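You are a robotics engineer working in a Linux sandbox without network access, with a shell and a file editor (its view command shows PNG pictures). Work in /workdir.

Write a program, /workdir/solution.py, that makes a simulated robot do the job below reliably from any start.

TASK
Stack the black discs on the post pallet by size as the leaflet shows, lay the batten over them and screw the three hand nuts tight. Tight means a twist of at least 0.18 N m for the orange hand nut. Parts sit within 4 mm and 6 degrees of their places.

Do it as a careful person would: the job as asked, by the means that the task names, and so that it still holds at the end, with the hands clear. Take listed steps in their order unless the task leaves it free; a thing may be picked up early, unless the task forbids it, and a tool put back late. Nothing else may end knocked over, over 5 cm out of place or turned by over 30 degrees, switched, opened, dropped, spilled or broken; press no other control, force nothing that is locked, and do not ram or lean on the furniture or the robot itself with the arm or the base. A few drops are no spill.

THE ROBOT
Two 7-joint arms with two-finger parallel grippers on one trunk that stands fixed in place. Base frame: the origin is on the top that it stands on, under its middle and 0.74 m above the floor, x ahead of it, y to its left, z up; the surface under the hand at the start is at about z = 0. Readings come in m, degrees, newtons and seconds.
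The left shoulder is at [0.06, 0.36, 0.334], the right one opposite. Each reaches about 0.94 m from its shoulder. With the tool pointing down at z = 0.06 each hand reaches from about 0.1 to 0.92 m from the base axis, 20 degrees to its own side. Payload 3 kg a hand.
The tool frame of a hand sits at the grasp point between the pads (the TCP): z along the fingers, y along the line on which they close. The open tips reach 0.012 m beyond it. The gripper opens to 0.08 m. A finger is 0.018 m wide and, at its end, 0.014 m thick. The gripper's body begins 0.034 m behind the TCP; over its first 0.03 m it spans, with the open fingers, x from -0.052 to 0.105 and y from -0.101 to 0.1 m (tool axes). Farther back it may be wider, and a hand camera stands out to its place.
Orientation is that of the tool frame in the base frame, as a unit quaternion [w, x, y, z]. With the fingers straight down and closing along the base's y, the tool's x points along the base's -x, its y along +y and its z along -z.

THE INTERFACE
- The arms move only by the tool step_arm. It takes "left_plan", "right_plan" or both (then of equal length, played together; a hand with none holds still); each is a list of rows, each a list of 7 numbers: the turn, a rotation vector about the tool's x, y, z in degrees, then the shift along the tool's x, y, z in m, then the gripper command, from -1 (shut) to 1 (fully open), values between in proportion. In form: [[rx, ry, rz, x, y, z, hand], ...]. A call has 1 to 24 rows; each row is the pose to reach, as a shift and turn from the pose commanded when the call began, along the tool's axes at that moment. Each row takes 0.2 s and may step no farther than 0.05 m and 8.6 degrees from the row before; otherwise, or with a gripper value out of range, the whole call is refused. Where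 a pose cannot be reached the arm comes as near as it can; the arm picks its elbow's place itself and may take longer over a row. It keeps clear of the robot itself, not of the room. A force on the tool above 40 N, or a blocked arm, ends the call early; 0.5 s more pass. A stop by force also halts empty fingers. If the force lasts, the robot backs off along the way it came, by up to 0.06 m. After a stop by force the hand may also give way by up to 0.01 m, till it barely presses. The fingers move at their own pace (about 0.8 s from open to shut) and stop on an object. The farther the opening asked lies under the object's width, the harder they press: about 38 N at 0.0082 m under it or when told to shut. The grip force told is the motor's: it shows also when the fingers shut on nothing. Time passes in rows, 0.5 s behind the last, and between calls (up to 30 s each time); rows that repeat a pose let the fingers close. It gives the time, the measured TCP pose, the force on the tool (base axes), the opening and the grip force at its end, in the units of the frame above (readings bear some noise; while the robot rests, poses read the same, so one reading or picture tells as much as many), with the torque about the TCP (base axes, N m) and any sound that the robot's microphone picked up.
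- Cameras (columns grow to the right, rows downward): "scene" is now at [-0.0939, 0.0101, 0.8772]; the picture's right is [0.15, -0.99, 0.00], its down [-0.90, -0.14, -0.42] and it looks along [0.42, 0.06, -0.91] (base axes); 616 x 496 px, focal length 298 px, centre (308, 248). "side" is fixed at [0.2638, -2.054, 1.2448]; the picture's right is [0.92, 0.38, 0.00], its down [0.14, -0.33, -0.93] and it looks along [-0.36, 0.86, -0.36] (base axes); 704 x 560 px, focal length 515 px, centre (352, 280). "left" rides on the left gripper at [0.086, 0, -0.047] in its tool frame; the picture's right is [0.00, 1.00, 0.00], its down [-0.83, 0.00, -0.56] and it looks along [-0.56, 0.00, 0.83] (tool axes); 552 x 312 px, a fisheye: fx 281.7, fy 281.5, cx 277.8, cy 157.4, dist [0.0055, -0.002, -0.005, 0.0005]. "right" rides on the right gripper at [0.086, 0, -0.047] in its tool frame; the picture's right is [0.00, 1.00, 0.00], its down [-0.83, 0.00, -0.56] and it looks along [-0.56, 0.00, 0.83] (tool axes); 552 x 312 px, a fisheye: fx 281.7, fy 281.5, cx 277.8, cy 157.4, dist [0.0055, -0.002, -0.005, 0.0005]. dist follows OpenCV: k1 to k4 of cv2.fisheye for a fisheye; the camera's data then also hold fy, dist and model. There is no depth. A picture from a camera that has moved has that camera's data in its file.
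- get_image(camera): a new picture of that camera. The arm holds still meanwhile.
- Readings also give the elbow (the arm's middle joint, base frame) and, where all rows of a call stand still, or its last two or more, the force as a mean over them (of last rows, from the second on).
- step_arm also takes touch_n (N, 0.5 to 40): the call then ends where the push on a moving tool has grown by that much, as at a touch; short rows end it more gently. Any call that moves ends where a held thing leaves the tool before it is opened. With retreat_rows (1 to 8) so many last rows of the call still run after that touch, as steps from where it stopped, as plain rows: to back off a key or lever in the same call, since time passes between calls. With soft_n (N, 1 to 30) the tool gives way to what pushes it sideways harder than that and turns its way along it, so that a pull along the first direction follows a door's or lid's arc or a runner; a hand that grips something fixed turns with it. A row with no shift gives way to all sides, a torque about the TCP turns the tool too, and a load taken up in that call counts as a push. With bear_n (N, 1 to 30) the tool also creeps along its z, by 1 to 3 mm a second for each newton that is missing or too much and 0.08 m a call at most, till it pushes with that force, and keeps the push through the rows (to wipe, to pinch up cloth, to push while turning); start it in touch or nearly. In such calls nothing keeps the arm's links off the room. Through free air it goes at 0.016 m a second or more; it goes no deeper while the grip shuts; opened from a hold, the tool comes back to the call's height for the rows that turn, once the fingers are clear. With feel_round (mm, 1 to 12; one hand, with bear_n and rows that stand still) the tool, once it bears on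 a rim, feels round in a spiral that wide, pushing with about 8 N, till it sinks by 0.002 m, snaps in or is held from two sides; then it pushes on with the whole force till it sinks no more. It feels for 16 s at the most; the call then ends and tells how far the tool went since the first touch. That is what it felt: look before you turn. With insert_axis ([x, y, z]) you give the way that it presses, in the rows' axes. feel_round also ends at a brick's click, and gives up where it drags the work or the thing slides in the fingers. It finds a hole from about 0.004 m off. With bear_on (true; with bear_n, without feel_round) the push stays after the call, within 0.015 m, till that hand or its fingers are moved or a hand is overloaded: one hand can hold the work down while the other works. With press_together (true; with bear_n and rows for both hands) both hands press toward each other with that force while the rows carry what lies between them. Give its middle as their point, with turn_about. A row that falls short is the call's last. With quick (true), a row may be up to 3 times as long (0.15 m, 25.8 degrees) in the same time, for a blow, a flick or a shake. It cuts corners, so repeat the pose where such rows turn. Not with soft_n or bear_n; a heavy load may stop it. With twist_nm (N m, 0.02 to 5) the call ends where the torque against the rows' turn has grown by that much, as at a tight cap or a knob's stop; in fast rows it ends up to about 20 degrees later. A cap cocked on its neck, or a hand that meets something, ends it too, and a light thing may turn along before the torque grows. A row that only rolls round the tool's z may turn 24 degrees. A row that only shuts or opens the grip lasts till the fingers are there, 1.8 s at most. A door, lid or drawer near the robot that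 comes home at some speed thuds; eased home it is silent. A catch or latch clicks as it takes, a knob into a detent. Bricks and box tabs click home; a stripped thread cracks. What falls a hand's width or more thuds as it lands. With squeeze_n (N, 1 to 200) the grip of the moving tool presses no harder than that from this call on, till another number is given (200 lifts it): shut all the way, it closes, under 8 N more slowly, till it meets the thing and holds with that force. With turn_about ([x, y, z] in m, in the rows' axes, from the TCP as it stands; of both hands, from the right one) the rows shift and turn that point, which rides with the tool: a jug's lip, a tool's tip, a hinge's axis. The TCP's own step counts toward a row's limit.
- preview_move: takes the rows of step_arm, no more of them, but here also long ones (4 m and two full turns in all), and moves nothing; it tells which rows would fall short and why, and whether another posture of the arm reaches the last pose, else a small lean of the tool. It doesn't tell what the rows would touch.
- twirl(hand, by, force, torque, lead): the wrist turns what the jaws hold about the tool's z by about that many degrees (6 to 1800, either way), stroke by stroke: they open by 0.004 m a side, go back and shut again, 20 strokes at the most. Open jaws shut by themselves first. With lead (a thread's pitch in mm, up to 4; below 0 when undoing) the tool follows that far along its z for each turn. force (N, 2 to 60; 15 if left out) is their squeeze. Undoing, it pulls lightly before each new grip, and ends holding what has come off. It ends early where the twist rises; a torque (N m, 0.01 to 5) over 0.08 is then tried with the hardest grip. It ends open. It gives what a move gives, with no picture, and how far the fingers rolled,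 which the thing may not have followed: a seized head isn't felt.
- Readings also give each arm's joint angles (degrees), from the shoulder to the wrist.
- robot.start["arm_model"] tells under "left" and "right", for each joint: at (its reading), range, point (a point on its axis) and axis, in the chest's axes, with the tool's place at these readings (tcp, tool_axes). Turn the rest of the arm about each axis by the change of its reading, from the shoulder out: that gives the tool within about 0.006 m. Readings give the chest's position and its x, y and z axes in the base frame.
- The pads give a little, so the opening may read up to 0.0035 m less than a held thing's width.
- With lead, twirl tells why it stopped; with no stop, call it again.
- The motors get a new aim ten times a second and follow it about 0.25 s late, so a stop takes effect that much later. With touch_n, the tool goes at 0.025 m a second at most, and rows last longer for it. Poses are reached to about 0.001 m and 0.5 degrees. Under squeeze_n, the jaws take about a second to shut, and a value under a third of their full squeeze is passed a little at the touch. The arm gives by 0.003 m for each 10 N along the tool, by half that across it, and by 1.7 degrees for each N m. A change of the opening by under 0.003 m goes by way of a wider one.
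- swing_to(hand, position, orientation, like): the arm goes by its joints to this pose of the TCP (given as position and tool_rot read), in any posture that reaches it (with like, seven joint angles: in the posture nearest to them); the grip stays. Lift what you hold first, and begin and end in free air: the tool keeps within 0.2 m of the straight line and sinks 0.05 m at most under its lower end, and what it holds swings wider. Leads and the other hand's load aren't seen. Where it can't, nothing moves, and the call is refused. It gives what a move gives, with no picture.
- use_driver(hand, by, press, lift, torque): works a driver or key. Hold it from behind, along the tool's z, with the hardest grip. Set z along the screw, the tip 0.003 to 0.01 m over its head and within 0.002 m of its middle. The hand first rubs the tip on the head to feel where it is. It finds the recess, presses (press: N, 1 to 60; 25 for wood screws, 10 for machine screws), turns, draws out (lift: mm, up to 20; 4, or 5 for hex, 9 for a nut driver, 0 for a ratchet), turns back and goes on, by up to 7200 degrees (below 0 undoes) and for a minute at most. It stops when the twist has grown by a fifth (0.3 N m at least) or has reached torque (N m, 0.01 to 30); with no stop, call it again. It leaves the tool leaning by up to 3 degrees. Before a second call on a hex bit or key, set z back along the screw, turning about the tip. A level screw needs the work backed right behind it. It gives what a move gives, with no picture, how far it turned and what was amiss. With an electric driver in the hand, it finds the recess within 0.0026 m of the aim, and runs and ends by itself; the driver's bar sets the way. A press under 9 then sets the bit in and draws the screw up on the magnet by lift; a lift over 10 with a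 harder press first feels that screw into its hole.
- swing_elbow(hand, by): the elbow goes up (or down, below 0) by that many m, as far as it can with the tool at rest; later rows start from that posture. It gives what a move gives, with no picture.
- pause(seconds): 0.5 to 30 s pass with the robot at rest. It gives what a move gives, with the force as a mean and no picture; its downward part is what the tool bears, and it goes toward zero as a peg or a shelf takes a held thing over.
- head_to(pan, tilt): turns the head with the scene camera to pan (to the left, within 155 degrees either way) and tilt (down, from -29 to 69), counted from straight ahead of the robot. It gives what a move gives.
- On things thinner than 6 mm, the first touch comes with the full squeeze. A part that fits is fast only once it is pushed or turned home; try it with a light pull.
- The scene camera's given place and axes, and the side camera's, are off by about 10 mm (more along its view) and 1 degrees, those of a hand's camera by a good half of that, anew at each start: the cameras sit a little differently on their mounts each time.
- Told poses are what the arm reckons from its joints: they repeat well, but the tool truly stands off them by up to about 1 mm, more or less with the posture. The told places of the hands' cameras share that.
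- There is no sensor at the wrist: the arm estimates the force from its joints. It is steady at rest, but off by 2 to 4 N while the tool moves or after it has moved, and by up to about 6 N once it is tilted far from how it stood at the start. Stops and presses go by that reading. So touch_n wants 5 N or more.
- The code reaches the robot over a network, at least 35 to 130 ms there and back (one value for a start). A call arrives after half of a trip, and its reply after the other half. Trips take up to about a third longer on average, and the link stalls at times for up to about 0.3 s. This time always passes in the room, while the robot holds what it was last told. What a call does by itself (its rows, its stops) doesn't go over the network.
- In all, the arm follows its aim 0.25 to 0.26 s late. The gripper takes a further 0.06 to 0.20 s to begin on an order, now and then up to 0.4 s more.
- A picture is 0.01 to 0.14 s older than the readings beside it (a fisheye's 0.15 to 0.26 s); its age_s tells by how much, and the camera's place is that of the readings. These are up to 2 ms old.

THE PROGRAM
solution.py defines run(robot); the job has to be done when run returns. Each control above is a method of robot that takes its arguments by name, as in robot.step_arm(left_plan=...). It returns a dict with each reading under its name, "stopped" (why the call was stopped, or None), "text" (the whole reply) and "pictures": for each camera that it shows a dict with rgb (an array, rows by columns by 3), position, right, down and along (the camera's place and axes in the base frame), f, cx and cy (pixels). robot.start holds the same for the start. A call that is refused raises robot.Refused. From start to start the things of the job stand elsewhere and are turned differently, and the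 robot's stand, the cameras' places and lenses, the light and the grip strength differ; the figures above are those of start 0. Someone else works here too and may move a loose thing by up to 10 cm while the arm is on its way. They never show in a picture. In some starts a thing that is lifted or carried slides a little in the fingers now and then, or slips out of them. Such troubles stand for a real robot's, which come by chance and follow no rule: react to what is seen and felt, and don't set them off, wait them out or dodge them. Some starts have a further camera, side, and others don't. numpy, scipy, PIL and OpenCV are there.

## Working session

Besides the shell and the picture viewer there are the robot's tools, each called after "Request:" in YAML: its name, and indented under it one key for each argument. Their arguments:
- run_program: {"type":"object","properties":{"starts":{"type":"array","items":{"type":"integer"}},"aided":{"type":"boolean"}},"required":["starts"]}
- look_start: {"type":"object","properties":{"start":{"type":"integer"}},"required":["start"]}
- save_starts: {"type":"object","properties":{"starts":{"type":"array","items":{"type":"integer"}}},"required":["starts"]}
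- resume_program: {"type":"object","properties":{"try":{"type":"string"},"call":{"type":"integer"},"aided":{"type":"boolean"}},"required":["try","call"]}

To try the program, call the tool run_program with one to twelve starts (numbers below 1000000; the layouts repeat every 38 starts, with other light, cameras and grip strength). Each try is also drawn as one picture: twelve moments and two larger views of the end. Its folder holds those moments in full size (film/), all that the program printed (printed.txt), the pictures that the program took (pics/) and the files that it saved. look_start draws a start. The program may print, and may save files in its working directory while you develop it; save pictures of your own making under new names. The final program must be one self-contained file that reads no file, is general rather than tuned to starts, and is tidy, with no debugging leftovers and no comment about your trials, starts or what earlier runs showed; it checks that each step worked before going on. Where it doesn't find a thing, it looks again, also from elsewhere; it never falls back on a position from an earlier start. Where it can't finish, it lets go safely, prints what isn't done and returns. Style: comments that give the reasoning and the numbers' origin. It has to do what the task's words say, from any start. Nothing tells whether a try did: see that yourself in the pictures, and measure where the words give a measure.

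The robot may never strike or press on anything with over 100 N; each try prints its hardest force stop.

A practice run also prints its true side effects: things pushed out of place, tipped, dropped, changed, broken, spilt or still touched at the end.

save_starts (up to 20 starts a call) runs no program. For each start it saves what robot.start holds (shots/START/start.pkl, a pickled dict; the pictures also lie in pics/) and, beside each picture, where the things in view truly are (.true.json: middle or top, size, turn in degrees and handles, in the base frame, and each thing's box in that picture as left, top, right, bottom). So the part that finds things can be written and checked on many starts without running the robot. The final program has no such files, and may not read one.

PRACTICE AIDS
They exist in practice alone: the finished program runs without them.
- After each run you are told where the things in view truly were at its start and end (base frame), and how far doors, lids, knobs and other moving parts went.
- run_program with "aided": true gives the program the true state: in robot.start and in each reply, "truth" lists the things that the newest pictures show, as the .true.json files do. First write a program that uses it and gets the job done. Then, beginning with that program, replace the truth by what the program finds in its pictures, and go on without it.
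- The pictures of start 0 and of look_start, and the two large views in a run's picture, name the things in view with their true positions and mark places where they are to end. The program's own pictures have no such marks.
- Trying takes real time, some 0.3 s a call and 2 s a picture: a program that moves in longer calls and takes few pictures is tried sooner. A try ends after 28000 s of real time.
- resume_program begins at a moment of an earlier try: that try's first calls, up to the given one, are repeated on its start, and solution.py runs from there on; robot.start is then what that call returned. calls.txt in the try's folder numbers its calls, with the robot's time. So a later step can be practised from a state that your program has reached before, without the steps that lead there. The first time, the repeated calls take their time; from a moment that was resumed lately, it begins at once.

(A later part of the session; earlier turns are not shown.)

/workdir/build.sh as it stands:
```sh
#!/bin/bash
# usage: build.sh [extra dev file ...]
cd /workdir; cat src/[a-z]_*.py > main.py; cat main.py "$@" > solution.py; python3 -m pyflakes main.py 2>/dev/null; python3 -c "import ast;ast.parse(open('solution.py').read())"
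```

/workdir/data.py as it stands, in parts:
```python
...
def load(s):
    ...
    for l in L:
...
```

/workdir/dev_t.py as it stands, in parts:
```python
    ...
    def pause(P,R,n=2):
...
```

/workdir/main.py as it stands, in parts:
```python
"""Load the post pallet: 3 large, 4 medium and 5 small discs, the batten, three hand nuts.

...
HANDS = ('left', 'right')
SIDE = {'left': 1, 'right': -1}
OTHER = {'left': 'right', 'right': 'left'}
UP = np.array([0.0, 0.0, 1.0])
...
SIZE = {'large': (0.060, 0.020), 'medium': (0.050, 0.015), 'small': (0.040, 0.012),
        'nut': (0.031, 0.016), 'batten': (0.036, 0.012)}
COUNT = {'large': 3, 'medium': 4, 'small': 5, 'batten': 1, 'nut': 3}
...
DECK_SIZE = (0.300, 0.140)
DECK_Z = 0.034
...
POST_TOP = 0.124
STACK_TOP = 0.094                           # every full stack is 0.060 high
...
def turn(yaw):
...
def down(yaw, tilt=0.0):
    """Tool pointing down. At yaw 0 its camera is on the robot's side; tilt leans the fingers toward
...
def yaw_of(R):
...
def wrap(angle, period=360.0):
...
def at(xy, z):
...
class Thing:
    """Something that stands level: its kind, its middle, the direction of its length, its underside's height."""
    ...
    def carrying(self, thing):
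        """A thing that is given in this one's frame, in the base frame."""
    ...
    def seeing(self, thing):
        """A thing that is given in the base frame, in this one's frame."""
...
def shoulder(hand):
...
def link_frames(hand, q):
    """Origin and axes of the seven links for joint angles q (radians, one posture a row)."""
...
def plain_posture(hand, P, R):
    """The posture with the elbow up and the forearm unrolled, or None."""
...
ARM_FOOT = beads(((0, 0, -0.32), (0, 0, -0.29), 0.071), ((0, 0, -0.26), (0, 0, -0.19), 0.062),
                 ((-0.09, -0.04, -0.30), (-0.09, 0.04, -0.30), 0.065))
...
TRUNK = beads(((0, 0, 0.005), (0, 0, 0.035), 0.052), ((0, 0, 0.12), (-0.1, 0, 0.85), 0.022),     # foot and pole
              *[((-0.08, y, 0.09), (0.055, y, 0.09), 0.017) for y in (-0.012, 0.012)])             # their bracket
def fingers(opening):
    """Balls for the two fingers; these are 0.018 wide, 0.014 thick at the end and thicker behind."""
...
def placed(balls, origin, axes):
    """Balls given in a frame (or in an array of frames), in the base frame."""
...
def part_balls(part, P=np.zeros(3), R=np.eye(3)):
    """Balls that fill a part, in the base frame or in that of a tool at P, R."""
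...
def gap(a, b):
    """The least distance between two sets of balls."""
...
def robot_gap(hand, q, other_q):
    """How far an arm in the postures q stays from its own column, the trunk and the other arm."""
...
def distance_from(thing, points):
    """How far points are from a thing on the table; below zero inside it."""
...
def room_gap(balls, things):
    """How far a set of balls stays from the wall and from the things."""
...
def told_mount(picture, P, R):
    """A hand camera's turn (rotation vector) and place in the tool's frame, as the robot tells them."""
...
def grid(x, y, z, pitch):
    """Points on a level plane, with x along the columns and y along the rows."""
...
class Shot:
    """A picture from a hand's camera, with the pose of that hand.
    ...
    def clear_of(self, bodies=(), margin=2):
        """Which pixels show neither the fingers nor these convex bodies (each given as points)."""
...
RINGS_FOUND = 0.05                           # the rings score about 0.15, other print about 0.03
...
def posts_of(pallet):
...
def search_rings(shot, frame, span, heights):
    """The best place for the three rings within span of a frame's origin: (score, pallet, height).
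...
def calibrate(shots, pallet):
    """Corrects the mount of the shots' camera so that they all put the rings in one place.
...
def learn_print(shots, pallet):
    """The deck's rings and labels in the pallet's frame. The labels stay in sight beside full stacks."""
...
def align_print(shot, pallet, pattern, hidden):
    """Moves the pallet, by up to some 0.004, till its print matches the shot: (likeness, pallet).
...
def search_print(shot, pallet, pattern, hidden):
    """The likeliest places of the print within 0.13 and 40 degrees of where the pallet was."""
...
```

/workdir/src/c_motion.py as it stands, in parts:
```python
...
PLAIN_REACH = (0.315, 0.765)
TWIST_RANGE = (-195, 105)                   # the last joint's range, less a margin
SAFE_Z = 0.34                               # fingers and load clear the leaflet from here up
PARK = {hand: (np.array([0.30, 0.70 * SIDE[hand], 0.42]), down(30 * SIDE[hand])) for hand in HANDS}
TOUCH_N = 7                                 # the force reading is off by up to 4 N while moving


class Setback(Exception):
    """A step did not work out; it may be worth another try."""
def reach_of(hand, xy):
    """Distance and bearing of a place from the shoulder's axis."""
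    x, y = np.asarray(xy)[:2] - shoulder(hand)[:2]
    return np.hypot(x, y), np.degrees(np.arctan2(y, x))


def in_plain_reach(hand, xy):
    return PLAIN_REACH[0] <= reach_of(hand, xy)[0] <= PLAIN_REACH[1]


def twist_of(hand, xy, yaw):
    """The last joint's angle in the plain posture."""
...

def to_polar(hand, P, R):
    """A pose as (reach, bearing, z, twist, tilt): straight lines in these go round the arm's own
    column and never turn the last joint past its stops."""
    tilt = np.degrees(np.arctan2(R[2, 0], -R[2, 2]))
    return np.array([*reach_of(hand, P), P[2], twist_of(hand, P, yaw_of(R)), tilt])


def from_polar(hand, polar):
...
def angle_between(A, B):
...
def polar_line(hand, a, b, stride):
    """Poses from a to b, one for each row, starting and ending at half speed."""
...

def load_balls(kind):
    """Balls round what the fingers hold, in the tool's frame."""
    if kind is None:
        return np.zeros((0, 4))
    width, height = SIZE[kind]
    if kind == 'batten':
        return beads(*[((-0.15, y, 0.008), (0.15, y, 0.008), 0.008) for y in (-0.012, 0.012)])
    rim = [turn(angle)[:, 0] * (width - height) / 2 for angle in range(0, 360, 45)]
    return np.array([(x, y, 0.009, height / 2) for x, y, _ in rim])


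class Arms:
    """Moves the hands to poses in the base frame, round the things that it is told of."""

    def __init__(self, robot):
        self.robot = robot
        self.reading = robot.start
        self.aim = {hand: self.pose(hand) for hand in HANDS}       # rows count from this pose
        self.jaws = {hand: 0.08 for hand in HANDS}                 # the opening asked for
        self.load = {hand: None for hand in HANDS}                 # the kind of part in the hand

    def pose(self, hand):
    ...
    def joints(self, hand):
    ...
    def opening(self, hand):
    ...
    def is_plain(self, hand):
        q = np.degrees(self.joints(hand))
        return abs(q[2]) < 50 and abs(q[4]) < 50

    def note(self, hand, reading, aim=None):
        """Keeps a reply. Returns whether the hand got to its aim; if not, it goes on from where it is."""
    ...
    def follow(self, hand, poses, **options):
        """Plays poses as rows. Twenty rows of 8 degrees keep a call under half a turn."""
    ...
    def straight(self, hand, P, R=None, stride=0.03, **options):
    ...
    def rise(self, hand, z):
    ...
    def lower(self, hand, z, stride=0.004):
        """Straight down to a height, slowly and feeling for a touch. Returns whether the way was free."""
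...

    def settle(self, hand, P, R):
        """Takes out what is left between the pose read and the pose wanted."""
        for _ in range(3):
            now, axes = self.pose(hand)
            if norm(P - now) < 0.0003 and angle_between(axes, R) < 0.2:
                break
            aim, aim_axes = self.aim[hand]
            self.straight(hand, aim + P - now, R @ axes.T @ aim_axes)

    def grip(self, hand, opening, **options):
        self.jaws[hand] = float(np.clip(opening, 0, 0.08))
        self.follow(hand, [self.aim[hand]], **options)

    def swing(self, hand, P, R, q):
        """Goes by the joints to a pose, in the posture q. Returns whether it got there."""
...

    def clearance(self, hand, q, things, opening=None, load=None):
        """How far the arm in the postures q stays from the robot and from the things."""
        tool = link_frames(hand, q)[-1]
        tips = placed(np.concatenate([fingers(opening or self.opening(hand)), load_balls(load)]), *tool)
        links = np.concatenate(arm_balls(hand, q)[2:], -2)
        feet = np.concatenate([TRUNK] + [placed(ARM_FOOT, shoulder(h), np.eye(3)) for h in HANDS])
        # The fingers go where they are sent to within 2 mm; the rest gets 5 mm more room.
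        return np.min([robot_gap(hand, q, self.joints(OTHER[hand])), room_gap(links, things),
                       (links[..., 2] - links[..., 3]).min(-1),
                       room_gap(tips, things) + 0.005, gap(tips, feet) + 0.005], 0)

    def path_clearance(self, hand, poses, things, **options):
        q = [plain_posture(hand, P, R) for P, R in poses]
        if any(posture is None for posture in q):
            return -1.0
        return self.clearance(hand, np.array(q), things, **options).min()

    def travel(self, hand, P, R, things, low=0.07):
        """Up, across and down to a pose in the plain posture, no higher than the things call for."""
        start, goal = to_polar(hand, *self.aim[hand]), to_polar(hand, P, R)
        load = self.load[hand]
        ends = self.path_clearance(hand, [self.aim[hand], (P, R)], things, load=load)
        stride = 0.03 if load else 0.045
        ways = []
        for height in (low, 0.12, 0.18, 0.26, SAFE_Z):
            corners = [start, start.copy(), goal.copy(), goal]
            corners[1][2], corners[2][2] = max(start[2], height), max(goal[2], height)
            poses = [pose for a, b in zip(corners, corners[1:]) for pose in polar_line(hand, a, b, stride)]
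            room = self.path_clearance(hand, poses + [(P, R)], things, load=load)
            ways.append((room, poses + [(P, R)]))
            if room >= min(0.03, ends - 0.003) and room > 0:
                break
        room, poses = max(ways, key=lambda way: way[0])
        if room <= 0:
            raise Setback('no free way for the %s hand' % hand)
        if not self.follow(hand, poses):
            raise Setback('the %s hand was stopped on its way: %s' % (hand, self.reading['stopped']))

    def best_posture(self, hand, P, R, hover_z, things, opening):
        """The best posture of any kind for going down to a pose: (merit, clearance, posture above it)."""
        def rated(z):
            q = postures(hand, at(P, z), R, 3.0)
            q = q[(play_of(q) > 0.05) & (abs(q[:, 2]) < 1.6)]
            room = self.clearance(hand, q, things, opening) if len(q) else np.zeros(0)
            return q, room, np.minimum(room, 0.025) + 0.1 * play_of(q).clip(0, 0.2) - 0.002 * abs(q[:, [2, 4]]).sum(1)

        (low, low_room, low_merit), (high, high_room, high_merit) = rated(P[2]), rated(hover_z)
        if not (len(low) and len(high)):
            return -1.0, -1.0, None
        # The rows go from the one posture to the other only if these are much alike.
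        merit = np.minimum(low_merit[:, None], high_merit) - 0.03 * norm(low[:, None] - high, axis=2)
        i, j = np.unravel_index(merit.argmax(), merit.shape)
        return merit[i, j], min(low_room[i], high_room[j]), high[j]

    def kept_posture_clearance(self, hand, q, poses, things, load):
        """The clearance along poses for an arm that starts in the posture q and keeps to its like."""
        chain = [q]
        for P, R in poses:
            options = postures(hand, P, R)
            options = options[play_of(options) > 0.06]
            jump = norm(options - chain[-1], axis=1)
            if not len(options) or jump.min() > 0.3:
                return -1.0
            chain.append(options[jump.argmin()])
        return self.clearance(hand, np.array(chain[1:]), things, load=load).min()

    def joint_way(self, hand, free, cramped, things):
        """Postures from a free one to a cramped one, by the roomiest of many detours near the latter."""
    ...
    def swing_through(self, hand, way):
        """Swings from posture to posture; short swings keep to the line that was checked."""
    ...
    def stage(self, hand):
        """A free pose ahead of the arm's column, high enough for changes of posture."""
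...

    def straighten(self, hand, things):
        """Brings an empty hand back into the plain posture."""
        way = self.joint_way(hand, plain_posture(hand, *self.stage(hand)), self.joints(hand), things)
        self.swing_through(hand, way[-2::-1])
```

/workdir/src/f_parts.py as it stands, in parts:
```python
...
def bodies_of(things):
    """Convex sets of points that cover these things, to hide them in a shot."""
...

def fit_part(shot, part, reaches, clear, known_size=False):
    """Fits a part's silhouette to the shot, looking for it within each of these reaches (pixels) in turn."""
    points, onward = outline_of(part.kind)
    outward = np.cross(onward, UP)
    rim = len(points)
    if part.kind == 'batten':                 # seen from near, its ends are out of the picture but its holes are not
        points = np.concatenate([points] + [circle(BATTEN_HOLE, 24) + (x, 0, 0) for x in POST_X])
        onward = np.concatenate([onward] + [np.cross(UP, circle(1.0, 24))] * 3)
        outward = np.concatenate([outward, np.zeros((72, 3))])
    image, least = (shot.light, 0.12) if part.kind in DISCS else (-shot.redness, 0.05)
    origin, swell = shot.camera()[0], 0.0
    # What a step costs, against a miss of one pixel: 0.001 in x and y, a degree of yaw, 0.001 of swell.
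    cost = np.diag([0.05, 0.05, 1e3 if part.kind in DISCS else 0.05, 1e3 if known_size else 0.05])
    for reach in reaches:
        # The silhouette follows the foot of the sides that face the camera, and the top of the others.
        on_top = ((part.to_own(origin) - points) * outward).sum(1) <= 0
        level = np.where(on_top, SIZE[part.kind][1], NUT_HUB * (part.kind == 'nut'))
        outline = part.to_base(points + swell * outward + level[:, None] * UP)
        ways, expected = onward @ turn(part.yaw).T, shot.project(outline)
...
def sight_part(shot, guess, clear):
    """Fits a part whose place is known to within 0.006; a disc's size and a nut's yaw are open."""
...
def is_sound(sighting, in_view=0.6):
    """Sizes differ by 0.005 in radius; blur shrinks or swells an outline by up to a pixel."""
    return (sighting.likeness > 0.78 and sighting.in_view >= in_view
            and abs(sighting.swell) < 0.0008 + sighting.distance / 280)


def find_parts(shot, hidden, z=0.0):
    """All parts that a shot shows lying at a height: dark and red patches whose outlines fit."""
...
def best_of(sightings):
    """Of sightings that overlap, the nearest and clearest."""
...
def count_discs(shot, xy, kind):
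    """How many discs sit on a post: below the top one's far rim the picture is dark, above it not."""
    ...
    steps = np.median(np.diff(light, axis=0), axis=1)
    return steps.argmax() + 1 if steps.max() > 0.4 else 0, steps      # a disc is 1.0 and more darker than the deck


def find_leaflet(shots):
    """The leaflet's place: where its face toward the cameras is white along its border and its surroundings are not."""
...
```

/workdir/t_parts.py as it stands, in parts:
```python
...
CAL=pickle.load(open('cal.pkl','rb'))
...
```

```bash
cd /workdir && cat > t15.py <<'E'
from t_parts import *
E=[]
for s in range(38):
    L,T=data.load(s); tp=[t for t in T if 'pallet' in t['name']][0]
    E.append([tp['yaw']]+[wrap(CAL[s,h][2]-tp['yaw']) if (s,h) in CAL else np.nan for h in HANDS]+list(tp['centre'][:2]))
E=np.array(E); print(E.T.round(2)); print(np.nanstd(E[:,1:3],0), np.nanstd(E[:,1]-E[:,2]))
E
python3 t15.py; grep moved runs/01[0-9]_start*/out.txt | head; (python3 t_parts.py $(seq 0 18) > o1.txt &  python3 t_parts.py $(seq 19 37) > o2.txt; wait); cat o1.txt o2.txt | cut -c1-120 | sed 's/leaf (array//' | awk '{ $2="";$3="";$4=""; print}' | cut -c1-110
```

```text
[[ -82.    -85.    -76.    -90.    -90.    -88.   -109.    -88.    -89.     59.    -88.    -96.    -90.    -87.    -94.   -104.    -91.    -92.    -85.    -73.    -91.    -91.   -101.    -80.
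   -90.    -90.    -91.    -90.    -84.    -90.     81.    -99.    -85.    -91.    -90.    -91.    -96.    -95.  ]
 [  -0.28   -0.11   -0.09    0.01   -0.22   -0.27    0.18    0.3     0.33   -0.28    0.35   -0.44    0.01   -0.16   -0.45   -0.56    0.01    0.51   -0.22   -0.02   -0.47   -0.56   -0.48    0.25
    -0.03   -0.13   -0.39   -0.01   -0.09    0.28   -0.39    0.09    0.39   -0.42   -0.04   -0.1    -0.08    0.19]
 [  -0.01   -0.17    0.01    0.04   -0.15   -0.17    0.21    0.24    0.37   -0.29    0.29   -0.51   -0.1     0.12   -0.53   -0.51    0.09    0.35   -0.4    -0.06   -0.24   -0.3    -0.46    0.1
     0.06   -0.42   -0.31   -0.14    0.07   -0.06   -0.42    0.04    0.22   -0.53    0.01   -0.23   -0.14    0.09]
 [   0.42    0.36    0.42    0.38    0.38    0.46    0.42    0.4     0.42    0.38    0.4     0.36    0.28    0.43    0.38    0.42    0.4     0.36    0.37    0.42    0.42    0.43    0.4     0.36
     0.33    0.38    0.3     0.38    0.39    0.38    0.42    0.41    0.4     0.37    0.38    0.36    0.39    0.37]
 [   0.1    -0.      0.1     0.1     0.12   -0.02    0.1     0.14    0.09    0.07   -0.18    0.01    0.2    -0.19    0.      0.2     0.1     0.14    0.07    0.1     0.02    0.08    0.08    0.02
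     0.15    0.15   -0.08    0.1     0.13    0.09    0.02    0.23   -0.11    0.04    0.2     0.      0.22    0.21]]
[0.28 0.26] 0.13928966199616902
0    np.float64(-90.0)) 0.7s [3, 4, 5, 1, 3] 72 max err 1.5 2.2s
1    0.6s [3, 4, 5, 1, 3] 73 max err 1.7 2.2s
2    [ 2. -3.] 0.6s [3, 4, 5, 1, 3] 70 max err 1.3 2.8s
3    [2. 0.] 0.9s [3, 4, 5, 1, 3] 72 max err 2.5 2.7s
4    0.6s [3, 4, 5, 1, 3] 68 max err 1.5 1.9s
5    np.float64(-89.0)) [9. 2.] 0.6s [3, 4, 5, 1, 3] 69 max err 1.9 2.3s
6    0.6s [3, 4, 5, 1, 3] 71 max err 2.1 2.4s
7    0.7s [3, 4, 5, 1, 3] 70 max err 1.4 2.7s
8    np.float64(-97.5)) 0.8s [3, 4, 5, 1, 3] 66 max err 1.2 2.4s
9    0.6s [3, 4, 5, 1, 3] 69 max err 1.4 2.4s
10    ]), np.float64(-87.5)) 1.0s [3, 4, 5, 1, 3] 65 max err 1.5 2.5s
11    np.float64(-91.5)) 0.6s [3, 4, 5, 1, 3] 72 max err 1.1 2.2s
12    0.6s [3, 4, 5, 1, 3] 52 max err 2.2 2.0s
13    np.float64(-92.5)) [2. 0.] 0.6s [3, 4, 5, 1, 3] 67 max err 1.6 1.9s
14    np.float64(-88.5)) 0.6s [3, 4, 5, 1, 3] 77 max err 1.7 2.0s
15    0.6s [3, 4, 5, 1, 3] 58 max err 2.0 1.9s
16    0.6s [3, 4, 5, 1, 3] 69 max err 3.2 2.0s
17    np.float64(-92.5)) 0.6s [3, 4, 5, 1, 3] 65 max err 1.5 1.9s
18    0.6s [3, 4, 5, 1, 3] 73 max err 2.0 2.2s
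19    0.9s [3, 4, 5, 1, 3] 67 max err 1.6 2.5s
20    [ 4. -1.] 0.6s [3, 4, 5, 1, 3] 81 max err 1.1 2.3s
21    0.8s [3, 4, 5, 1, 3] 67 max err 1.8 2.3s
22    [ 4. -4.] 0.7s [3, 4, 5, 1, 3] 66 max err 1.8 2.1s
23    np.float64(-91.5)) [ 4. -1.] 0.8s [3, 4, 5, 1, 3] 72 max err 1.3 2.7s
24    0.6s [3, 4, 5, 1, 3] 75 max err 1.4 2.1s
25    [4. 2.] 0.9s [3, 4, 5, 1, 3] 60 max err 2.4 2.3s
26    np.float64(-87.5)) [ 4. -4.] 0.9s [3, 4, 5, 1, 3] 61 max err 2.0 2.6s
27    0.7s [3, 4, 5, 1, 3] 70 max err 2.5 2.3s
28    0.9s [3, 4, 5, 1, 3] 66 max err 1.6 2.7s
29    np.float64(-87.5)) 0.5s [3, 4, 5, 1, 3] 72 max err 2.0 2.2s
30    0.6s [3, 4, 5, 1, 3] 69 max err 1.3 2.0s
31    0.6s [3, 4, 5, 1, 3] 62 max err 1.2 2.1s
32    ]), np.float64(-90.0)) [2. 1.] 0.6s [3, 4, 5, 1, 3] 68 max err 1.7 2.0s
33    np.float64(-97.5)) 0.6s [3, 4, 5, 1, 3] 72 max err 1.3 2.2s
34    0.6s [3, 4, 5, 1, 3] 68 max err 1.6 2.0s
35    0.6s [3, 4, 5, 1, 3] 78 max err 2.1 2.1s
36    [2. 0.] 0.6s [3, 4, 5, 1, 3] 67 max err 1.4 2.1s
37    0.6s [3, 4, 5, 1, 3] 64 max err 1.6 1.9s
```

```bash
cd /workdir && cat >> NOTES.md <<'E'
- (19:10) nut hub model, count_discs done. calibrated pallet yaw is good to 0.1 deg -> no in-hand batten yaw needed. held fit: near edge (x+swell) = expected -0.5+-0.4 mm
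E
python3 - <<'E'
p='src/f_parts.py'; s=open(p).read()
s=s.replace("return steps.argmax() + 1 if steps.max() > 0.4 else 0, steps      # a disc is 1.0 and more darker than the deck",
"return steps.argmax() + 1 if steps.max() > 0.45 else 0       # the step at a rim is 0.75 to 2, at print under 0.3")
s=s.replace("abs(sighting.swell) < 0.0008 + sighting.distance / 280","abs(sighting.swell) < 0.0012 + sighting.distance / 280")
s=s.replace("def fit_part(shot, part, reaches, clear, known_size=False):","def fit_part(shot, part, reaches, clear):")
s=s.replace("1e3 if known_size else 0.05])","0.05])")
s=s.replace("""    # What a step costs, against a miss of one pixel: 0.001 in x and y, a degree of yaw, 0.001 of swell.""","""    # What a step costs, against a miss of one pixel: 0.001 in x and y, a degree of yaw, 0.001 of swell.""")
open(p,'w').write(s)

p='src/c_motion.py'; s=open(p).read()
a=s.index('def load_balls'); b=s.index('class Arms')
s=s[:a]+'''def first_roomy(options, room_of, ample=0.02, least=0.007):
    """The first option with ample room, else the roomiest if that will do, else None."""
    best = None
    for option in options:
        room = room_of(option)
        if room >= ample:
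            return option
        if room >= least:
            best, least = option, room
    return best


'''+s[b:]
s=s.replace("""        self.load = {hand: None for hand in HANDS}                 # the kind of part in the hand
""","""        self.load = {hand: NO_LOAD for hand in HANDS}              # balls in the tool's frame
""")
s=s.replace("""TOUCH_N = 7                                 # the force reading is off by up to 4 N while moving
""","""TOUCH_N = 7                                 # the force reading is off by up to 4 N while moving
NO_LOAD = np.zeros((0, 4))
""")
s=s.replace('''def in_plain_reach(hand, xy):
    return PLAIN_REACH[0] <= reach_of(hand, xy)[0] <= PLAIN_REACH[1]
''','''def out_of_reach(hand, xy, margin=0.0):
    """How far a place lies outside the ring that the hand reaches in the plain posture."""
    reach = reach_of(hand, xy)[0]
    return np.maximum(PLAIN_REACH[0] + margin - reach, reach - PLAIN_REACH[1] + margin).clip(0)
''')
s=s.replace('''    x, y = np.asarray(xy)[:2] - shoulder(hand)[:2]
''','''    x, y = (np.asarray(xy)[..., :2] - shoulder(hand)[:2]).T
''')
s=s.replace('''def to_polar(hand, P, R):''','''def can_twist(hand, xy, yaw):
    return TWIST_RANGE[0] < twist_of(hand, xy, yaw) < TWIST_RANGE[1]


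def to_polar(hand, P, R):''')
s=s.replace('''        q = np.degrees(self.joints(hand))
        return abs(q[2]) < 50 and abs(q[4]) < 50
''','''        """Whether the arm is so near the plain posture that rows take it where that one would go."""
        plain = plain_posture(hand, *self.pose(hand))
        return plain is not None and abs(plain - self.joints(hand)).max() < 0.9

    def twist(self, hand):
        """The torque about the upright that the tool meets."""
        return self.reading[hand + '_wrist_torque'][2]
''').replace("def twist(self, hand)","def torque(self, hand)")
a=s.index('    def settle'); b=s.index('    def grip')
s=s[:a]+'''    def settle(self, hand, xy):
        """Takes out a sideways miss. The joints stick, so it is no use going for less than 0.0006."""
        for _ in range(3):
            miss = at(xy - self.pose(hand)[0][:2], 0)
            if norm(miss) > 0.0006:
                self.straight(hand, self.aim[hand][0] + miss)

    def roll(self, hand, by, step, opening, sink=0.0, **options):
        """Sets the jaws, then turns the tool about its own z and sinks along it. Returns the angle turned."""
        P, R = self.aim[hand]
        count = int(np.ceil(abs(by) / step))
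        shares = np.arange(0 if opening != self.jaws[hand] else 1, count + 1) / count
        self.jaws[hand] = opening
        rows = [[0.0, 0.0, by * share, 0.0, 0.0, sink * share, opening / 0.04 - 1] for share in shares]
        before = self.joints(hand)[6]
        reading = self.robot.step_arm(**{hand + '_plan': np.array(rows).tolist()}, **options)
        self.note(hand, reading, (P + sink * R[:, 2], R @ turn(by)))
        return np.degrees(before - self.joints(hand)[6]) * SIDE[hand]

'''+s[b:]
s=s.replace('''    def clearance(self, hand, q, things, opening=None, load=None):
        """How far the arm in the postures q stays from the robot and from the things."""
        tool = link_frames(hand, q)[-1]
        tips = placed(np.concatenate([fingers(opening or self.opening(hand)), load_balls(load)]), *tool)
''','''    def clearance(self, hand, q, things, opening=None):
        """How far the arm in the postures q, with its load, stays from the robot and from the things."""
        tool = link_frames(hand, q)[-1]
        tips = placed(np.concatenate([fingers(opening or self.opening(hand)), self.load[hand]]), *tool)
''')
s=s.replace('''        # The fingers go where they are sent to within 2 mm; the rest gets 5 mm more room.
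        return np.min([robot_gap(hand, q, self.joints(OTHER[hand])), room_gap(links, things),
                       (links[..., 2] - links[..., 3]).min(-1),
''','''        # The fingers go where they are sent to within 0.002; the rest gets 0.005 more room.
        # The other arm is parked whenever this one works.
        return np.min([robot_gap(hand, q, PARKED[OTHER[hand]]), room_gap(links, things),
                       (links[..., 2] - links[..., 3]).min(-1) - SIZE['batten'][1],
''')
s=s.replace('''TOUCH_N = 7 ''','''PARKED = {hand: plain_posture(hand, *PARK[hand]) for hand in HANDS}
TOUCH_N = 7 ''')
s=s.replace('''    def path_clearance(self, hand, poses, things, **options):''','''    def path_clearance(self, hand, poses, things, opening=None):''').replace("return self.clearance(hand, np.array(q), things, **options).min()","return self.clearance(hand, np.array(q), things, opening).min()")
a=s.index('    def travel'); b=s.index('    def best_posture')
s=s[:a]+'''    def way_to(self, hand, P, R, things):
        """Poses that lead up, across and down to a pose in the plain posture, or None.

        The first choice is just over the posts, in case someone has shifted the pallet."""
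        start, goal = to_polar(hand, *self.aim[hand]), to_polar(hand, P, R)
        stride = 0.03 if len(self.load[hand]) else 0.045

        def way_at(height):
            corners = [start, start.copy(), goal.copy(), goal]
            corners[1][2], corners[2][2] = max(start[2], height), max(goal[2], height)
            return [pose for a, b in zip(corners, corners[1:]) for pose in polar_line(hand, a, b, stride)] + [(P, R)]

        ends = self.path_clearance(hand, [self.aim[hand], (P, R)], things)
        return first_roomy(map(way_at, (0.16, 0.24, SAFE_Z, 0.10, 0.06)), lambda way: self.path_clearance(hand, way, things),
                           np.clip(ends - 0.003, 0.002, 0.03), 0.002)

    def go(self, hand, way):
        if way is None:
            raise Setback('no free way for the %s hand' % hand)
        if not self.follow(hand, way):
            raise Setback('the %s hand did not get through (%s)' % (hand, self.reading['stopped']))

    def travel(self, hand, P, R, things):
        self.go(hand, self.way_to(hand, P, R, things))

'''+s[b:]
s=s.replace("def kept_posture_clearance(self, hand, q, poses, things, load):","def kept_posture_clearance(self, hand, poses, things):")
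s=s.replace('''        """The clearance along poses for an arm that starts in the posture q and keeps to its like."""
        chain = [q]''','''        """The clearance along poses for an arm that keeps to the like of its present posture."""
        chain = [self.joints(hand)]''').replace("np.array(chain[1:]), things, load=load).min()","np.array(chain[1:]), things).min()")
a=s.index('    def straighten')
s=s[:a]+'''    def straighten(self, hand, things):
        """Brings an empty hand's arm back into the plain posture; over many rows its elbow drifts."""
        if not self.is_plain(hand):
            way = self.joint_way(hand, plain_posture(hand, *self.stage(hand)), self.joints(hand), things)
            self.swing_through(hand, way[-2::-1])
        plain = plain_posture(hand, *self.aim[hand])
        if plain is not None and self.aim[hand][0][2] > 0.15 and abs(plain - self.joints(hand)).max() > 0.3:
            self.swing(hand, *self.aim[hand], plain)


'''
open(p,'w').write(s)
E
cat > src/g_table.py <<'E'


# ---------------------------------------------------------------------------------------------
# What is on the table, and the looks that tell it
# ---------------------------------------------------------------------------------------------

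# Views as (x, y, yaw) for the left hand, mirrored for the right. Leaning by 25 degrees at z = 0.42,
# a camera sees about 0.55 by 0.95 of the table. The second round sees behind what the first does not.
SURVEYS = (((0.38, 0.50, -90), (0.38, 0.42, 0), (0.38, 0.15, -90), (0.38, 0.0, 0)),
           ((0.20, 0.68, -90), (0.55, 0.45, -90), (0.52, 0.10, 0), (0.22, 0.04, -90)))
OVER_Z = 0.19                                # from here a camera shows the whole deck past a held part
PRINT_FOUND = 0.75                           # the print matches by 0.9 and more in its true place


class Table:
    """Keeps track of the pallet, the leaflet and the parts."""

    def __init__(self, robot, arms):
        self.robot, self.arms = robot, arms
        self.mounts, self.prints = {}, {}
        self.pallet = self.leaflet = None
        self.loose = []
        self.mounted = []                    # parts on the pallet, in its frame

    def things(self, but=None):
        known = [self.pallet, self.leaflet, *self.loose, *[self.pallet.carrying(part) for part in self.mounted]]
        return [thing for thing in known if thing is not None and thing is not but]

    def missing(self, kind):
        return COUNT[kind] - sum(part.kind == kind for part in self.loose + self.mounted)

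    def park(self, hand):
        if norm(self.arms.aim[hand][0] - PARK[hand][0]) > 0.01:
            self.arms.travel(hand, *PARK[hand], self.things())
            self.arms.straighten(hand, self.things())

    def move(self, hand, P, R):
        """Takes a hand to a pose; the other one gets out of the way first."""
        self.park(OTHER[hand])
        self.arms.travel(hand, P, R, self.things())

    def shoot(self, hand):
        """A picture is up to 0.26 s old, so the hand first comes to rest."""
        self.arms.reading = self.robot.pause(seconds=0.5)
        picture, pose = self.robot.get_image(camera=hand)['pictures'][hand], self.arms.pose(hand)
        if hand not in self.mounts:
            self.mounts[hand] = told_mount(picture, *pose)
        return Shot(picture, pose, self.arms.opening(hand), self.mounts[hand])

    def look_round(self, views):
        shots = []
        for hand in sorted(HANDS, key=lambda hand: -norm(self.arms.aim[hand][0] - PARK[hand][0])):
            for x, y, yaw in views:
                self.move(hand, np.array([x, y * SIDE[hand], 0.42]), down(yaw * SIDE[hand], 25))
                shots.append(self.shoot(hand))
        return shots

    def views_of_pallet(self, hand):
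        """Four poses that show the deck from all round, at two heights."""
        choices = []
        for z in (0.17, 0.23):
            poses = []
            for twist in np.arange(TWIST_RANGE[0] + 10, TWIST_RANGE[1], 10):
                # The camera looks 34 degrees inward, so its axis meets the deck this far from under the TCP.
                R = from_polar(hand, (*reach_of(hand, self.pallet.xy), z, twist, 0))[1]
                ideal = at(self.pallet.xy, z) + (0.68 * z - 0.077) * R[:, 0]
                reach, bearing = reach_of(hand, ideal)
                P = from_polar(hand, (np.clip(reach, *PLAIN_REACH), bearing, z, 0, 0))[0]
                if (norm(P - ideal) < 0.05 and can_twist(hand, P, yaw_of(R))
                        and self.arms.path_clearance(hand, [(P, R)], self.things()) > 0.025):
                    poses.append((P, R))
            choices += [poses] if poses else []
        return [poses[round(i / 3 * (len(poses) - 1))] for i, poses in enumerate((choices * 4)[:4])]

    def find_all(self, rounds):
        """Finds the pallet and the leaflet, calibrates both cameras, and lists the parts."""
        shots = [shot for views in SURVEYS[:rounds] for shot in self.look_round(views)]
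        heights = DECK_Z + np.array([-0.008, 0, 0.008])
        score, pallet, _ = max((search_rings(shot, Thing('table', np.array([0.4, 0.0])), (0.35, 0.6), heights)
                                for shot in shots), key=lambda found: found[0])
        leaflet = find_leaflet(shots)
        if score < RINGS_FOUND or leaflet is None:
            raise Setback('the pallet or the leaflet is not to be seen')
        self.pallet, self.leaflet = pallet, leaflet
        for hand in HANDS[::-1]:
            own = [shot for shot in shots if shot.mount is self.mounts[hand]]
            for pose in self.views_of_pallet(hand):
                self.move(hand, *pose)
                own.append(self.shoot(hand))
            self.pallet, good = calibrate(own, self.pallet)
            self.prints[hand] = learn_print(good, self.pallet)
        self.leaflet = find_leaflet(shots) or leaflet
        self.list_parts(shots)

    def list_parts(self, shots):
        """Lists the parts on the table and, where some are missing, those that have fallen on the deck."""
        on_pallet = bodies_of([self.leaflet] + [self.pallet.carrying(part) for part in self.mounted])
        sightings = [one for shot in shots for one in find_parts(shot, on_pallet + bodies_of([self.pallet]))]
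        self.loose = [one.part for one in best_of(sightings)]
        if any(self.missing(kind) > 0 for kind in COUNT):
            sightings = [one for shot in shots for one in find_parts(shot, on_pallet + posts_of(self.pallet), DECK_Z)
                         if (abs(self.pallet.seeing(one.part).xy) < np.divide(DECK_SIZE, 2)).all()]
            self.loose += [one.part for one in best_of(sightings)]

    def survey(self):
        """Lists the parts anew, with a second round of looks if the first does not show them all."""
        shots = []
        for views in SURVEYS:
            shots += self.look_round(views)
            self.list_parts(shots)
            if all(self.missing(kind) <= 0 for kind in COUNT):
                break

    def yaws_over(self, hand, seat):
        """The yaws at which a hand can work over a seat, best first: with the camera over the labels."""
        xy = self.pallet.carrying(seat).xy
        if out_of_reach(hand, xy):
            return []
        return [yaw for yaw in self.pallet.yaw + 90 + np.array([0, 25, -25, 50, -50]) if can_twist(hand, xy, yaw) and
                self.arms.path_clearance(hand, [(at(xy, z), down(yaw)) for z in (STACK_TOP, OVER_Z)], [self.leaflet]) > 0.012]

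    def hands_for(self, seat):
        """The hands that can work over a seat, the one that is out already first."""
        return sorted((hand for hand in HANDS if self.yaws_over(hand, seat)),
                      key=lambda hand: -norm(self.arms.aim[hand][0] - PARK[hand][0]))

    def locate_pallet(self, hand, shot, in_hand):
        """Takes the pallet's place from a shot. Returns whether its print showed."""
        def hidden(pallet):
            return posts_of(pallet) + bodies_of(in_hand + [pallet.carrying(part) for part in self.mounted])

        likeness, pallet = align_print(shot, self.pallet, self.prints[hand], hidden)
        if likeness < PRINT_FOUND:
            places = search_print(shot, self.pallet, self.prints[hand], bodies_of(in_hand))
            likeness, pallet = max((align_print(shot, place, self.prints[hand], hidden) for place in places),
                                   key=lambda found: found[0])
        if likeness >= PRINT_FOUND:
            self.pallet = pallet
        return likeness >= PRINT_FOUND

    def look_over(self, hand, seat, grasp=None):
        """Brings a hand over a seat by sight, also if the pallet has been shifted. Returns the last shot."""
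        misses = 0
        for _ in range(5):
            yaws, xy = self.yaws_over(hand, seat), self.pallet.carrying(seat).xy
            if not yaws:
                raise Setback('the %s hand cannot work over the pallet' % hand)
            P, R = at(xy, 0.28 if misses else OVER_Z), down(yaws[max(misses - 1, 0) % len(yaws)])
            if norm(P - self.arms.aim[hand][0]) > 0.003 or angle_between(R, self.arms.aim[hand][1]) > 3:
                self.move(hand, P, R)
            shot = self.shoot(hand)
            found = self.locate_pallet(hand, shot, [grasp.part_at(*shot.pose)] if grasp else [])
            if found and not misses and norm(self.pallet.carrying(seat).xy - xy) < 0.015:
                return shot
            misses = 0 if found else misses + 1
        raise Setback('the pallet is not to be seen')

    def shows(self, shot, seat):
        """Whether a shot from over a seat shows a part in it."""
        part = self.pallet.carrying(seat)
        if part.kind in DISCS:
            return count_discs(shot, part.xy, part.kind) * SIZE[part.kind][1] > part.z - DECK_Z + 0.001
        sighting = sight_part(shot, part, shot.clear_of(posts_of(self.pallet)))
        return sighting.likeness > 0.5 and norm(sighting.part.xy - part.xy) < 0.003
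E
cat > src/h_job.py <<'E'


# ---------------------------------------------------------------------------------------------
# The job
# ---------------------------------------------------------------------------------------------

# The TCP's height over a part's underside: the tips, 0.012 longer, stay 0.004 off what is below.
GRIP_Z = {'large': 0.020, 'medium': 0.017, 'small': 0.016, 'batten': 0.016, 'nut': 0.016}
HOVER = 0.042                                # over the grip's height: for a close look, and over any loose part
BATTEN_GRIP = 0.025                          # gripped this far off its middle, the camera sees the middle hole
LOWEST_Z = POST_TOP - 0.031                  # lower than this the palm, 0.034 behind the TCP, meets the posts
TRIES = 7                                    # for each step

# A nut slides down its post to the thread, and from there takes six turns to meet the batten.
PITCH = 0.00125
THREAD_Z = 0.113
SEATED_Z = STACK_TOP + SIZE['batten'][1]
FREE_TURNS = 1850                            # degrees; nearly a turn is left for the slow strokes
NUT_OPENING = 0.042                          # open fingers go round the lobes with 0.005 to spare
TIGHT = 0.26                                 # N m: the 0.18 asked for, and room for the reading's error


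def seats():
    """Where the parts belong, in the pallet's frame and in the leaflet's order."""
    discs = [Thing(kind, np.array([x, 0.0]), 0.0, DECK_Z + level * SIZE[kind][1])
             for kind, x in zip(DISCS, POST_X) for level in range(COUNT[kind])]
    nuts = [Thing('nut', np.array([x, 0.0]), 0.0, THREAD_Z) for x in POST_X]
    return discs + [Thing('batten', np.zeros(2), 0.0, STACK_TOP)] + nuts


def name_of(seat):
    if seat.kind in DISCS:
        return '%s disc %d' % (seat.kind, round((seat.z - DECK_Z) / SIZE[seat.kind][1]) + 1)
    return 'the batten' if seat.kind == 'batten' else 'the nut on the %s post' % DISCS[POST_X.index(seat.xy[0])]


def opening_for(kind, play=0.020):
    return min(0.08, SIZE[kind][0] + play)


@dataclass(eq=False)
class Grasp:
    """A part, and the pose of the tool that grips it as it lies."""
    hand: str
    part: Thing
    P: np.ndarray
    R: np.ndarray
    posture: np.ndarray = None               # the arm's, over the part, if the plain one will not do
    final: bool = False                      # whether the part can go on the pallet in this grasp

    def part_at(self, P, R):
        """The part's place when the tool has carried it to a pose."""
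        x, y, z = P + R @ self.R.T @ (at(self.part.xy, self.part.z) - self.P)
        return Thing(self.part.kind, np.array([x, y]), self.part.yaw + yaw_of(R) - yaw_of(self.R), z)

    def hover(self):
        return self.P + HOVER * UP, self.R


def grasps_of(hand, part, tilts, offsets=(BATTEN_GRIP,), step=15):
    """Ways to grip a part: a round one from any side, the batten across and at these offsets from its middle."""
    if part.kind == 'batten':
        sides = [(part.yaw + end, offset) for offset in offsets for end in (0, 180)]
    else:
        sides = [(yaw, 0.0) for yaw in range(0, 360, step)]
    # Leaning fingers reach 0.002 lower with a corner.
    return [Grasp(hand, part, at(part.xy, part.z + GRIP_Z[part.kind] + 0.002 * bool(tilt)) - offset * down(yaw)[:, 0],
                  down(yaw, tilt)) for tilt in tilts for yaw, offset in sides]


class Job:
    def __init__(self, robot):
        self.robot = robot
        self.arms = Arms(robot)
        self.table = Table(robot, self.arms)
        self.held = None                     # the grasp, while a part is in a hand
        self.setbacks = 0                    # in the step under way
        self.tight = []                      # the seats of the nuts that are tight
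        self.dice = np.random.default_rng(0)

    # ---- Fetching ----

    def plain_grasp(self, grasps):
        """The first of these grasps that has room in the plain posture; after a setback, any of them."""
        def room_of(grasp):
            return self.arms.path_clearance(grasp.hand, [(grasp.P, grasp.R), grasp.hover()],
                                            self.table.things(but=grasp.part), opening_for(grasp.part.kind))

        grasps = [grasp for grasp in grasps if can_twist(grasp.hand, grasp.P, yaw_of(grasp.R))]
        if self.setbacks > 1:
            self.dice.shuffle(grasps)
        return first_roomy(grasps, room_of)

    def final_grasp(self, parts, seat):
        """An upright grasp by a hand that reaches the seat too, with little to turn on the way."""
        grasps = []
        for hand in self.table.hands_for(seat):
            twist = twist_of(hand, self.table.pallet.xy, self.table.yaws_over(hand, seat)[0])
            own = [grasp for part in parts for grasp in grasps_of(hand, part, (0,)) if not out_of_reach(hand, grasp.P)]
            grasps += sorted(own, key=lambda grasp: abs(twist_of(hand, grasp.P, yaw_of(grasp.R)) - twist))
        grasp = self.plain_grasp(grasps)
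        return grasp and replace(grasp, final=True)

    def any_grasp(self, part):
        """A grasp that will do for shifting a part: leaning if need be, and last in an awkward posture."""
        offsets = (0.0, 0.035, -0.035, 0.07, -0.07)
        hands = sorted(HANDS, key=lambda hand: reach_of(hand, part.xy)[0])
        grasp = self.plain_grasp([grasp for tilt in (0, 15, -15, 30) for hand in hands
                                  for grasp in grasps_of(hand, part, (tilt,), offsets)])
        if grasp:
            return grasp
        options = []
        for grasp in grasps_of(hands[0], part, (0, -10, -20, 20, 30), offsets, 20):
            merit, room, posture = self.arms.best_posture(grasp.hand, grasp.P, grasp.R, grasp.hover()[0][2],
                                                          self.table.things(but=part), opening_for(part.kind))
            if room >= 0.005:
                options.append((merit + 0.002 * self.setbacks * self.dice.random(), replace(grasp, posture=posture)))
        return max(options, key=lambda option: option[0])[1] if options else None

    def choose_grasp(self, seat):
        """A grasp on a part for this seat or, if all of those are hemmed in, on the nearest neighbour."""
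        parts = [part for part in self.table.loose if part.kind == seat.kind]
        if not parts:
            raise Setback('no such part is to be seen')
        grasp = self.final_grasp(parts, seat)
        others = sorted((other for other in self.table.loose if other.kind != seat.kind),
                        key=lambda other: room_gap(part_balls(other), parts[:1]))
        for part in parts + others[:3]:
            grasp = grasp or self.any_grasp(part)
        if grasp is None:
            raise Setback('there is no room to grip it')
        return grasp

    def holds(self, grasp):
        """The pads give by up to 0.0035, and a nut is 0.002 narrower between its lobes."""
        return -0.006 < self.arms.opening(grasp.hand) - SIZE[grasp.part.kind][0] < 0.003

    def pick(self, grasp):
        """Looks at a part from close by, grips it where it shows and lifts it."""
        arms, table, hand, known = self.arms, self.table, grasp.hand, grasp.part
        arms.jaws[hand] = opening_for(known.kind)
        if grasp.posture is None:
            table.move(hand, *grasp.hover())
        else:
            table.move(hand, *arms.stage(hand))
            arms.swing_through(hand, arms.joint_way(hand, arms.joints(hand), grasp.posture, table.things())[1:])
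        shot = table.shoot(hand)
        near = [part for part in table.loose if part is not known and distance_from(part, grasp.P) < 0.06]
        sighting = sight_part(shot, known, shot.clear_of(bodies_of(near)))
        part = sighting.part
        if not is_sound(sighting, 0.3) or part.kind != known.kind or norm(part.xy - known.xy) > 0.012:
            raise Setback('it is no longer where it was')
        R = turn(part.yaw - known.yaw if part.kind == 'batten' else 0) @ grasp.R
        P = at(part.xy, part.z) + R @ grasp.R.T @ (grasp.P - at(known.xy, known.z))
        # Quickly till the tips are 0.005 over the part, then by feel.
        if arms.straight(hand, at(P, part.z + SIZE[part.kind][1] + 0.02), R):
            arms.lower(hand, P[2])
        if norm(arms.pose(hand)[0] - P) > 0.005:
            raise Setback('the fingers met something on their way down')
        arms.grip(hand, 0, squeeze_n=200)
        P, R = arms.pose(hand)
        # The fingers have drawn the part to their middle, and the batten into line with them.
        across = R[:2, 1]
        part = replace(part, xy=part.xy + across * (across @ (P[:2] - part.xy)),
                       yaw=yaw_of(R) if part.kind == 'batten' else part.yaw)
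        grasp = replace(grasp, part=part, P=P, R=R)
        if not self.holds(grasp):
            raise Setback('the fingers did not close on it')
        table.loose.remove(known)
        self.held, arms.load[hand] = grasp, part_balls(part, P, R)
        if not (arms.rise(hand, P[2] + HOVER) and self.holds(grasp)):
            raise Setback('it slipped from the fingers')

    def free_spots(self, hands):
        """Poses for setting the held part down with room round it; near ones that these hands reach come first."""
        grasp, things = self.held, self.table.things()
        now = to_polar(grasp.hand, *self.arms.aim[grasp.hand])
        spots = grid((0.10, 0.60), (-0.60, 0.60), 0, 0.02).reshape(-1, 3)
        cost = (norm(spots[:, :2] - self.arms.aim[grasp.hand][0][:2], axis=1)
                + 10 * np.min([out_of_reach(hand, spots, 0.03) for hand in hands or HANDS], 0))
        options = []
        for more in (0, 30, -30, 60, -60, 90, -90) if grasp.part.kind == 'batten' else (0,):
            for spot, way in zip(spots, cost):
                P, R = from_polar(grasp.hand, (*reach_of(grasp.hand, spot), grasp.P[2] - grasp.part.z, now[3] + more, now[4]))
                options.append((way + abs(more) / 1000, P, R))
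        balls = np.array([placed(self.arms.load[grasp.hand], P, R) for _, P, R in options])
        rooms = np.minimum(room_gap(balls, things), gap(balls, FEET))
        return [options[i][1:] for i in np.argsort([way + 20 * max(0.035 - room, 0) for (way, _, _), room in zip(options, rooms)])
                if rooms[i] > 0.012 and norm(grasp.part_at(*options[i][1:]).xy - grasp.part.xy) > 0.03]

    def way_to_spot(self, P, R):
        """A way for the held part to just over a spot, or None."""
        arms, hand, things = self.arms, self.held.hand, self.table.things()
        over = P + HOVER * UP
        if self.held.posture is None:
            fits = can_twist(hand, P, yaw_of(R)) and arms.path_clearance(hand, [(P, R), (over, R)], things) > 0.012
            return arms.way_to(hand, over, R, things) if fits else None
        # The robot makes no big change of posture with a part in its hand, so the arm keeps its own.
        here, there, below = (to_polar(hand, *pose) for pose in (arms.aim[hand], (over, R), (P, R)))
        way = polar_line(hand, here, there, 0.015)
        return way if arms.kept_posture_clearance(hand, way + polar_line(hand, there, below, 0.015), things) > 0.005 else None

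    def let_go(self, clear_z):
        """Opens the fingers by 0.006 a side and draws them up."""
        hand, kind = self.held.hand, self.held.part.kind
        self.arms.grip(hand, opening_for(kind, 0.012))
        self.held, self.arms.load[hand] = None, NO_LOAD
        if not self.arms.rise(hand, clear_z):
            raise Setback('the %s hand did not come free' % hand)

    def set_down(self, hands=()):
        """Sets the held part down on a free spot, if possible where one of these hands reaches it."""
        grasp, arms = self.held, self.arms
        for P, R in self.free_spots(hands)[:600]:
            way = self.way_to_spot(P, R)
            if way:
                arms.go(grasp.hand, way)
                arms.lower(grasp.hand, P[2])
                self.table.loose.append(replace(grasp.part_at(*arms.pose(grasp.hand)), z=0.0))
                self.let_go(P[2] + HOVER)
                arms.straighten(grasp.hand, self.table.things())
                return
        raise Setback('there is no free spot to set a part down')

    def fetch(self, seat):
        """Takes a part for a seat in hand. One that lies awkwardly is first shifted to a better spot."""
        for _ in range(6):
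            self.pick(self.choose_grasp(seat))
            if self.held.final:
                return
            self.set_down(self.table.hands_for(seat))
        raise Setback('it could not be brought within reach')

    # ---- Putting on ----

    def slide_in_hand(self, shot):
        """How far the held part shows off its place along the pads; 0 if it does not show well."""
        part = self.held.part_at(*shot.pose)
        sighting = sight_part(shot, part, shot.clear_of())
        if sighting.likeness < 0.55:
            return 0.0
        # Of a round part, only the rim toward the camera shows well; blur draws it in by 0.0003.
        rim = 0 if part.kind == 'batten' else sighting.swell + (SIZE[sighting.part.kind][0] - SIZE[part.kind][0]) / 2 + 0.0003
        return (sighting.part.xy - part.xy) @ shot.pose[1][:2, 0] + rim

    def put_on(self, seat):
        """Threads the held part on its post and lets go as low as the hand can get."""
        arms, table, grasp = self.arms, self.table, self.held
        hand, grip_z = grasp.hand, grasp.P[2] - grasp.part.z
        shot = table.look_over(hand, seat, grasp)
        # A slide downward looks like one sideways, so a part that has slid is gripped anew.
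        slide = self.slide_in_hand(shot)
        if abs(slide) > 0.002 and self.setbacks < 3:
            raise Setback('it has slid in the fingers')
        target, R = table.pallet.carrying(seat), arms.aim[hand][1]
        poses = []
        for R in (down(target.yaw), down(target.yaw + 180)) if seat.kind == 'batten' else (R,):
            xy = target.xy - grasp.part_at(np.zeros(3), R).xy - np.clip(slide, -0.002, 0.002) / 2 * R[:2, 0]
            if can_twist(hand, xy, yaw_of(R)):
                poses.append((at(xy, POST_TOP + grip_z + 0.008), R))
        pose = first_roomy(poses, lambda pose: arms.path_clearance(hand, [pose], [table.leaflet]))
        if pose is None:
            raise Setback('the %s hand cannot bring it over the posts' % hand)
        table.move(hand, *pose)
        arms.settle(hand, pose[0][:2])

        def threaded():
            return arms.pose(hand)[0][2] - grip_z < POST_TOP - 0.007

        # A nut is taken down till it meets the thread.
        end_z = max(LOWEST_Z, seat.z + grip_z + (-0.002 if seat.kind == 'nut' else 0.001))
        arms.lower(hand, end_z)
        if not threaded() and self.holds(grasp):
            arms.note(hand, self.robot.step_arm(**{hand + '_plan': [[0, 0, 0, 0, 0, 0, -1]] * 3}, bear_n=6, feel_round=4))
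            if arms.pose(hand)[0][2] > end_z:
                arms.lower(hand, end_z)
        if not self.holds(grasp):
            raise Setback('it slipped from the fingers')
        if not threaded():
            raise Setback('it did not go on the post')
        self.let_go(OVER_Z)
        arms.straighten(hand, table.things())

    def recover(self, seat=None):
        """Ends with empty hands in the plain posture, whatever happened; a part still held is set down."""
        arms = self.arms
        if self.held and not self.holds(self.held):
            arms.load[self.held.hand], self.held = NO_LOAD, None
        for hand in HANDS:
            if arms.jaws[hand] == 0 and not (self.held and self.held.hand == hand):
                arms.grip(hand, arms.opening(hand) + 0.012)
            z = arms.aim[hand][0][2]
            if z < OVER_Z - 0.01:
                arms.rise(hand, OVER_Z if z > 0.075 else 0.062)
        if self.held:
            self.set_down(self.table.hands_for(seat) if seat else ())
        for hand in HANDS:
            arms.straighten(hand, self.table.things())

    def look_at(self, seat):
        """A shot from over a seat. After a setback the hands take turns."""
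        hands = self.table.hands_for(seat)
        if not hands:
            raise Setback('neither hand can work over the pallet')
        hand = hands[(self.setbacks > 2) * self.setbacks % len(hands)]
        self.arms.jaws[hand] = max(self.arms.jaws[hand], NUT_OPENING)
        return hand, self.table.look_over(hand, seat)

    def mount(self, seat):
        """Puts a part in its seat, and checks that it is there."""
        table = self.table
        if self.setbacks or not any(part.kind == seat.kind for part in table.loose):
            self.recover(seat)
            there = table.shows(self.look_at(seat)[1], seat)
            table.survey()
            # A part that is gone from the table is on the post if it shows there, or was felt going on.
            if table.missing(seat.kind) > 0 and (there or self.threaded is seat):
                return
        self.threaded = None
        self.fetch(seat)
        self.put_on(seat)
        self.threaded = seat
        if not table.shows(self.look_at(seat)[1], seat):
            raise Setback('it does not show on its post')

    # ---- Screwing ----

    def stroke_range(self, hand, xy):
        """The widest range of twists through which the hand can turn over a post: (first, degrees)."""
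        twists = np.arange(TWIST_RANGE[0] + 10, TWIST_RANGE[1] - 9, 10)[::-SIDE[hand]]
        best, run = [], []
        for twist in twists:
            pose = from_polar(hand, (*reach_of(hand, xy), SEATED_Z + GRIP_Z['nut'], twist, 0))
            run = run + [twist] if self.arms.path_clearance(hand, [pose], [self.table.leaflet]) > 0.012 else []
            best = max(best, run, key=len)
        if len(best) < 7:
            raise Setback('there is no room to turn the hand')
        return best[0], abs(best[-1] - best[0])

    def stroke(self, hand, seat, by, step, **options):
        """Grips a nut, turns it and follows it down. Returns the twist that it then resists with."""
        arms = self.arms
        turned = arms.roll(hand, by, step, 0.0, min(PITCH * by / 360, seat.z - SEATED_Z), **options)
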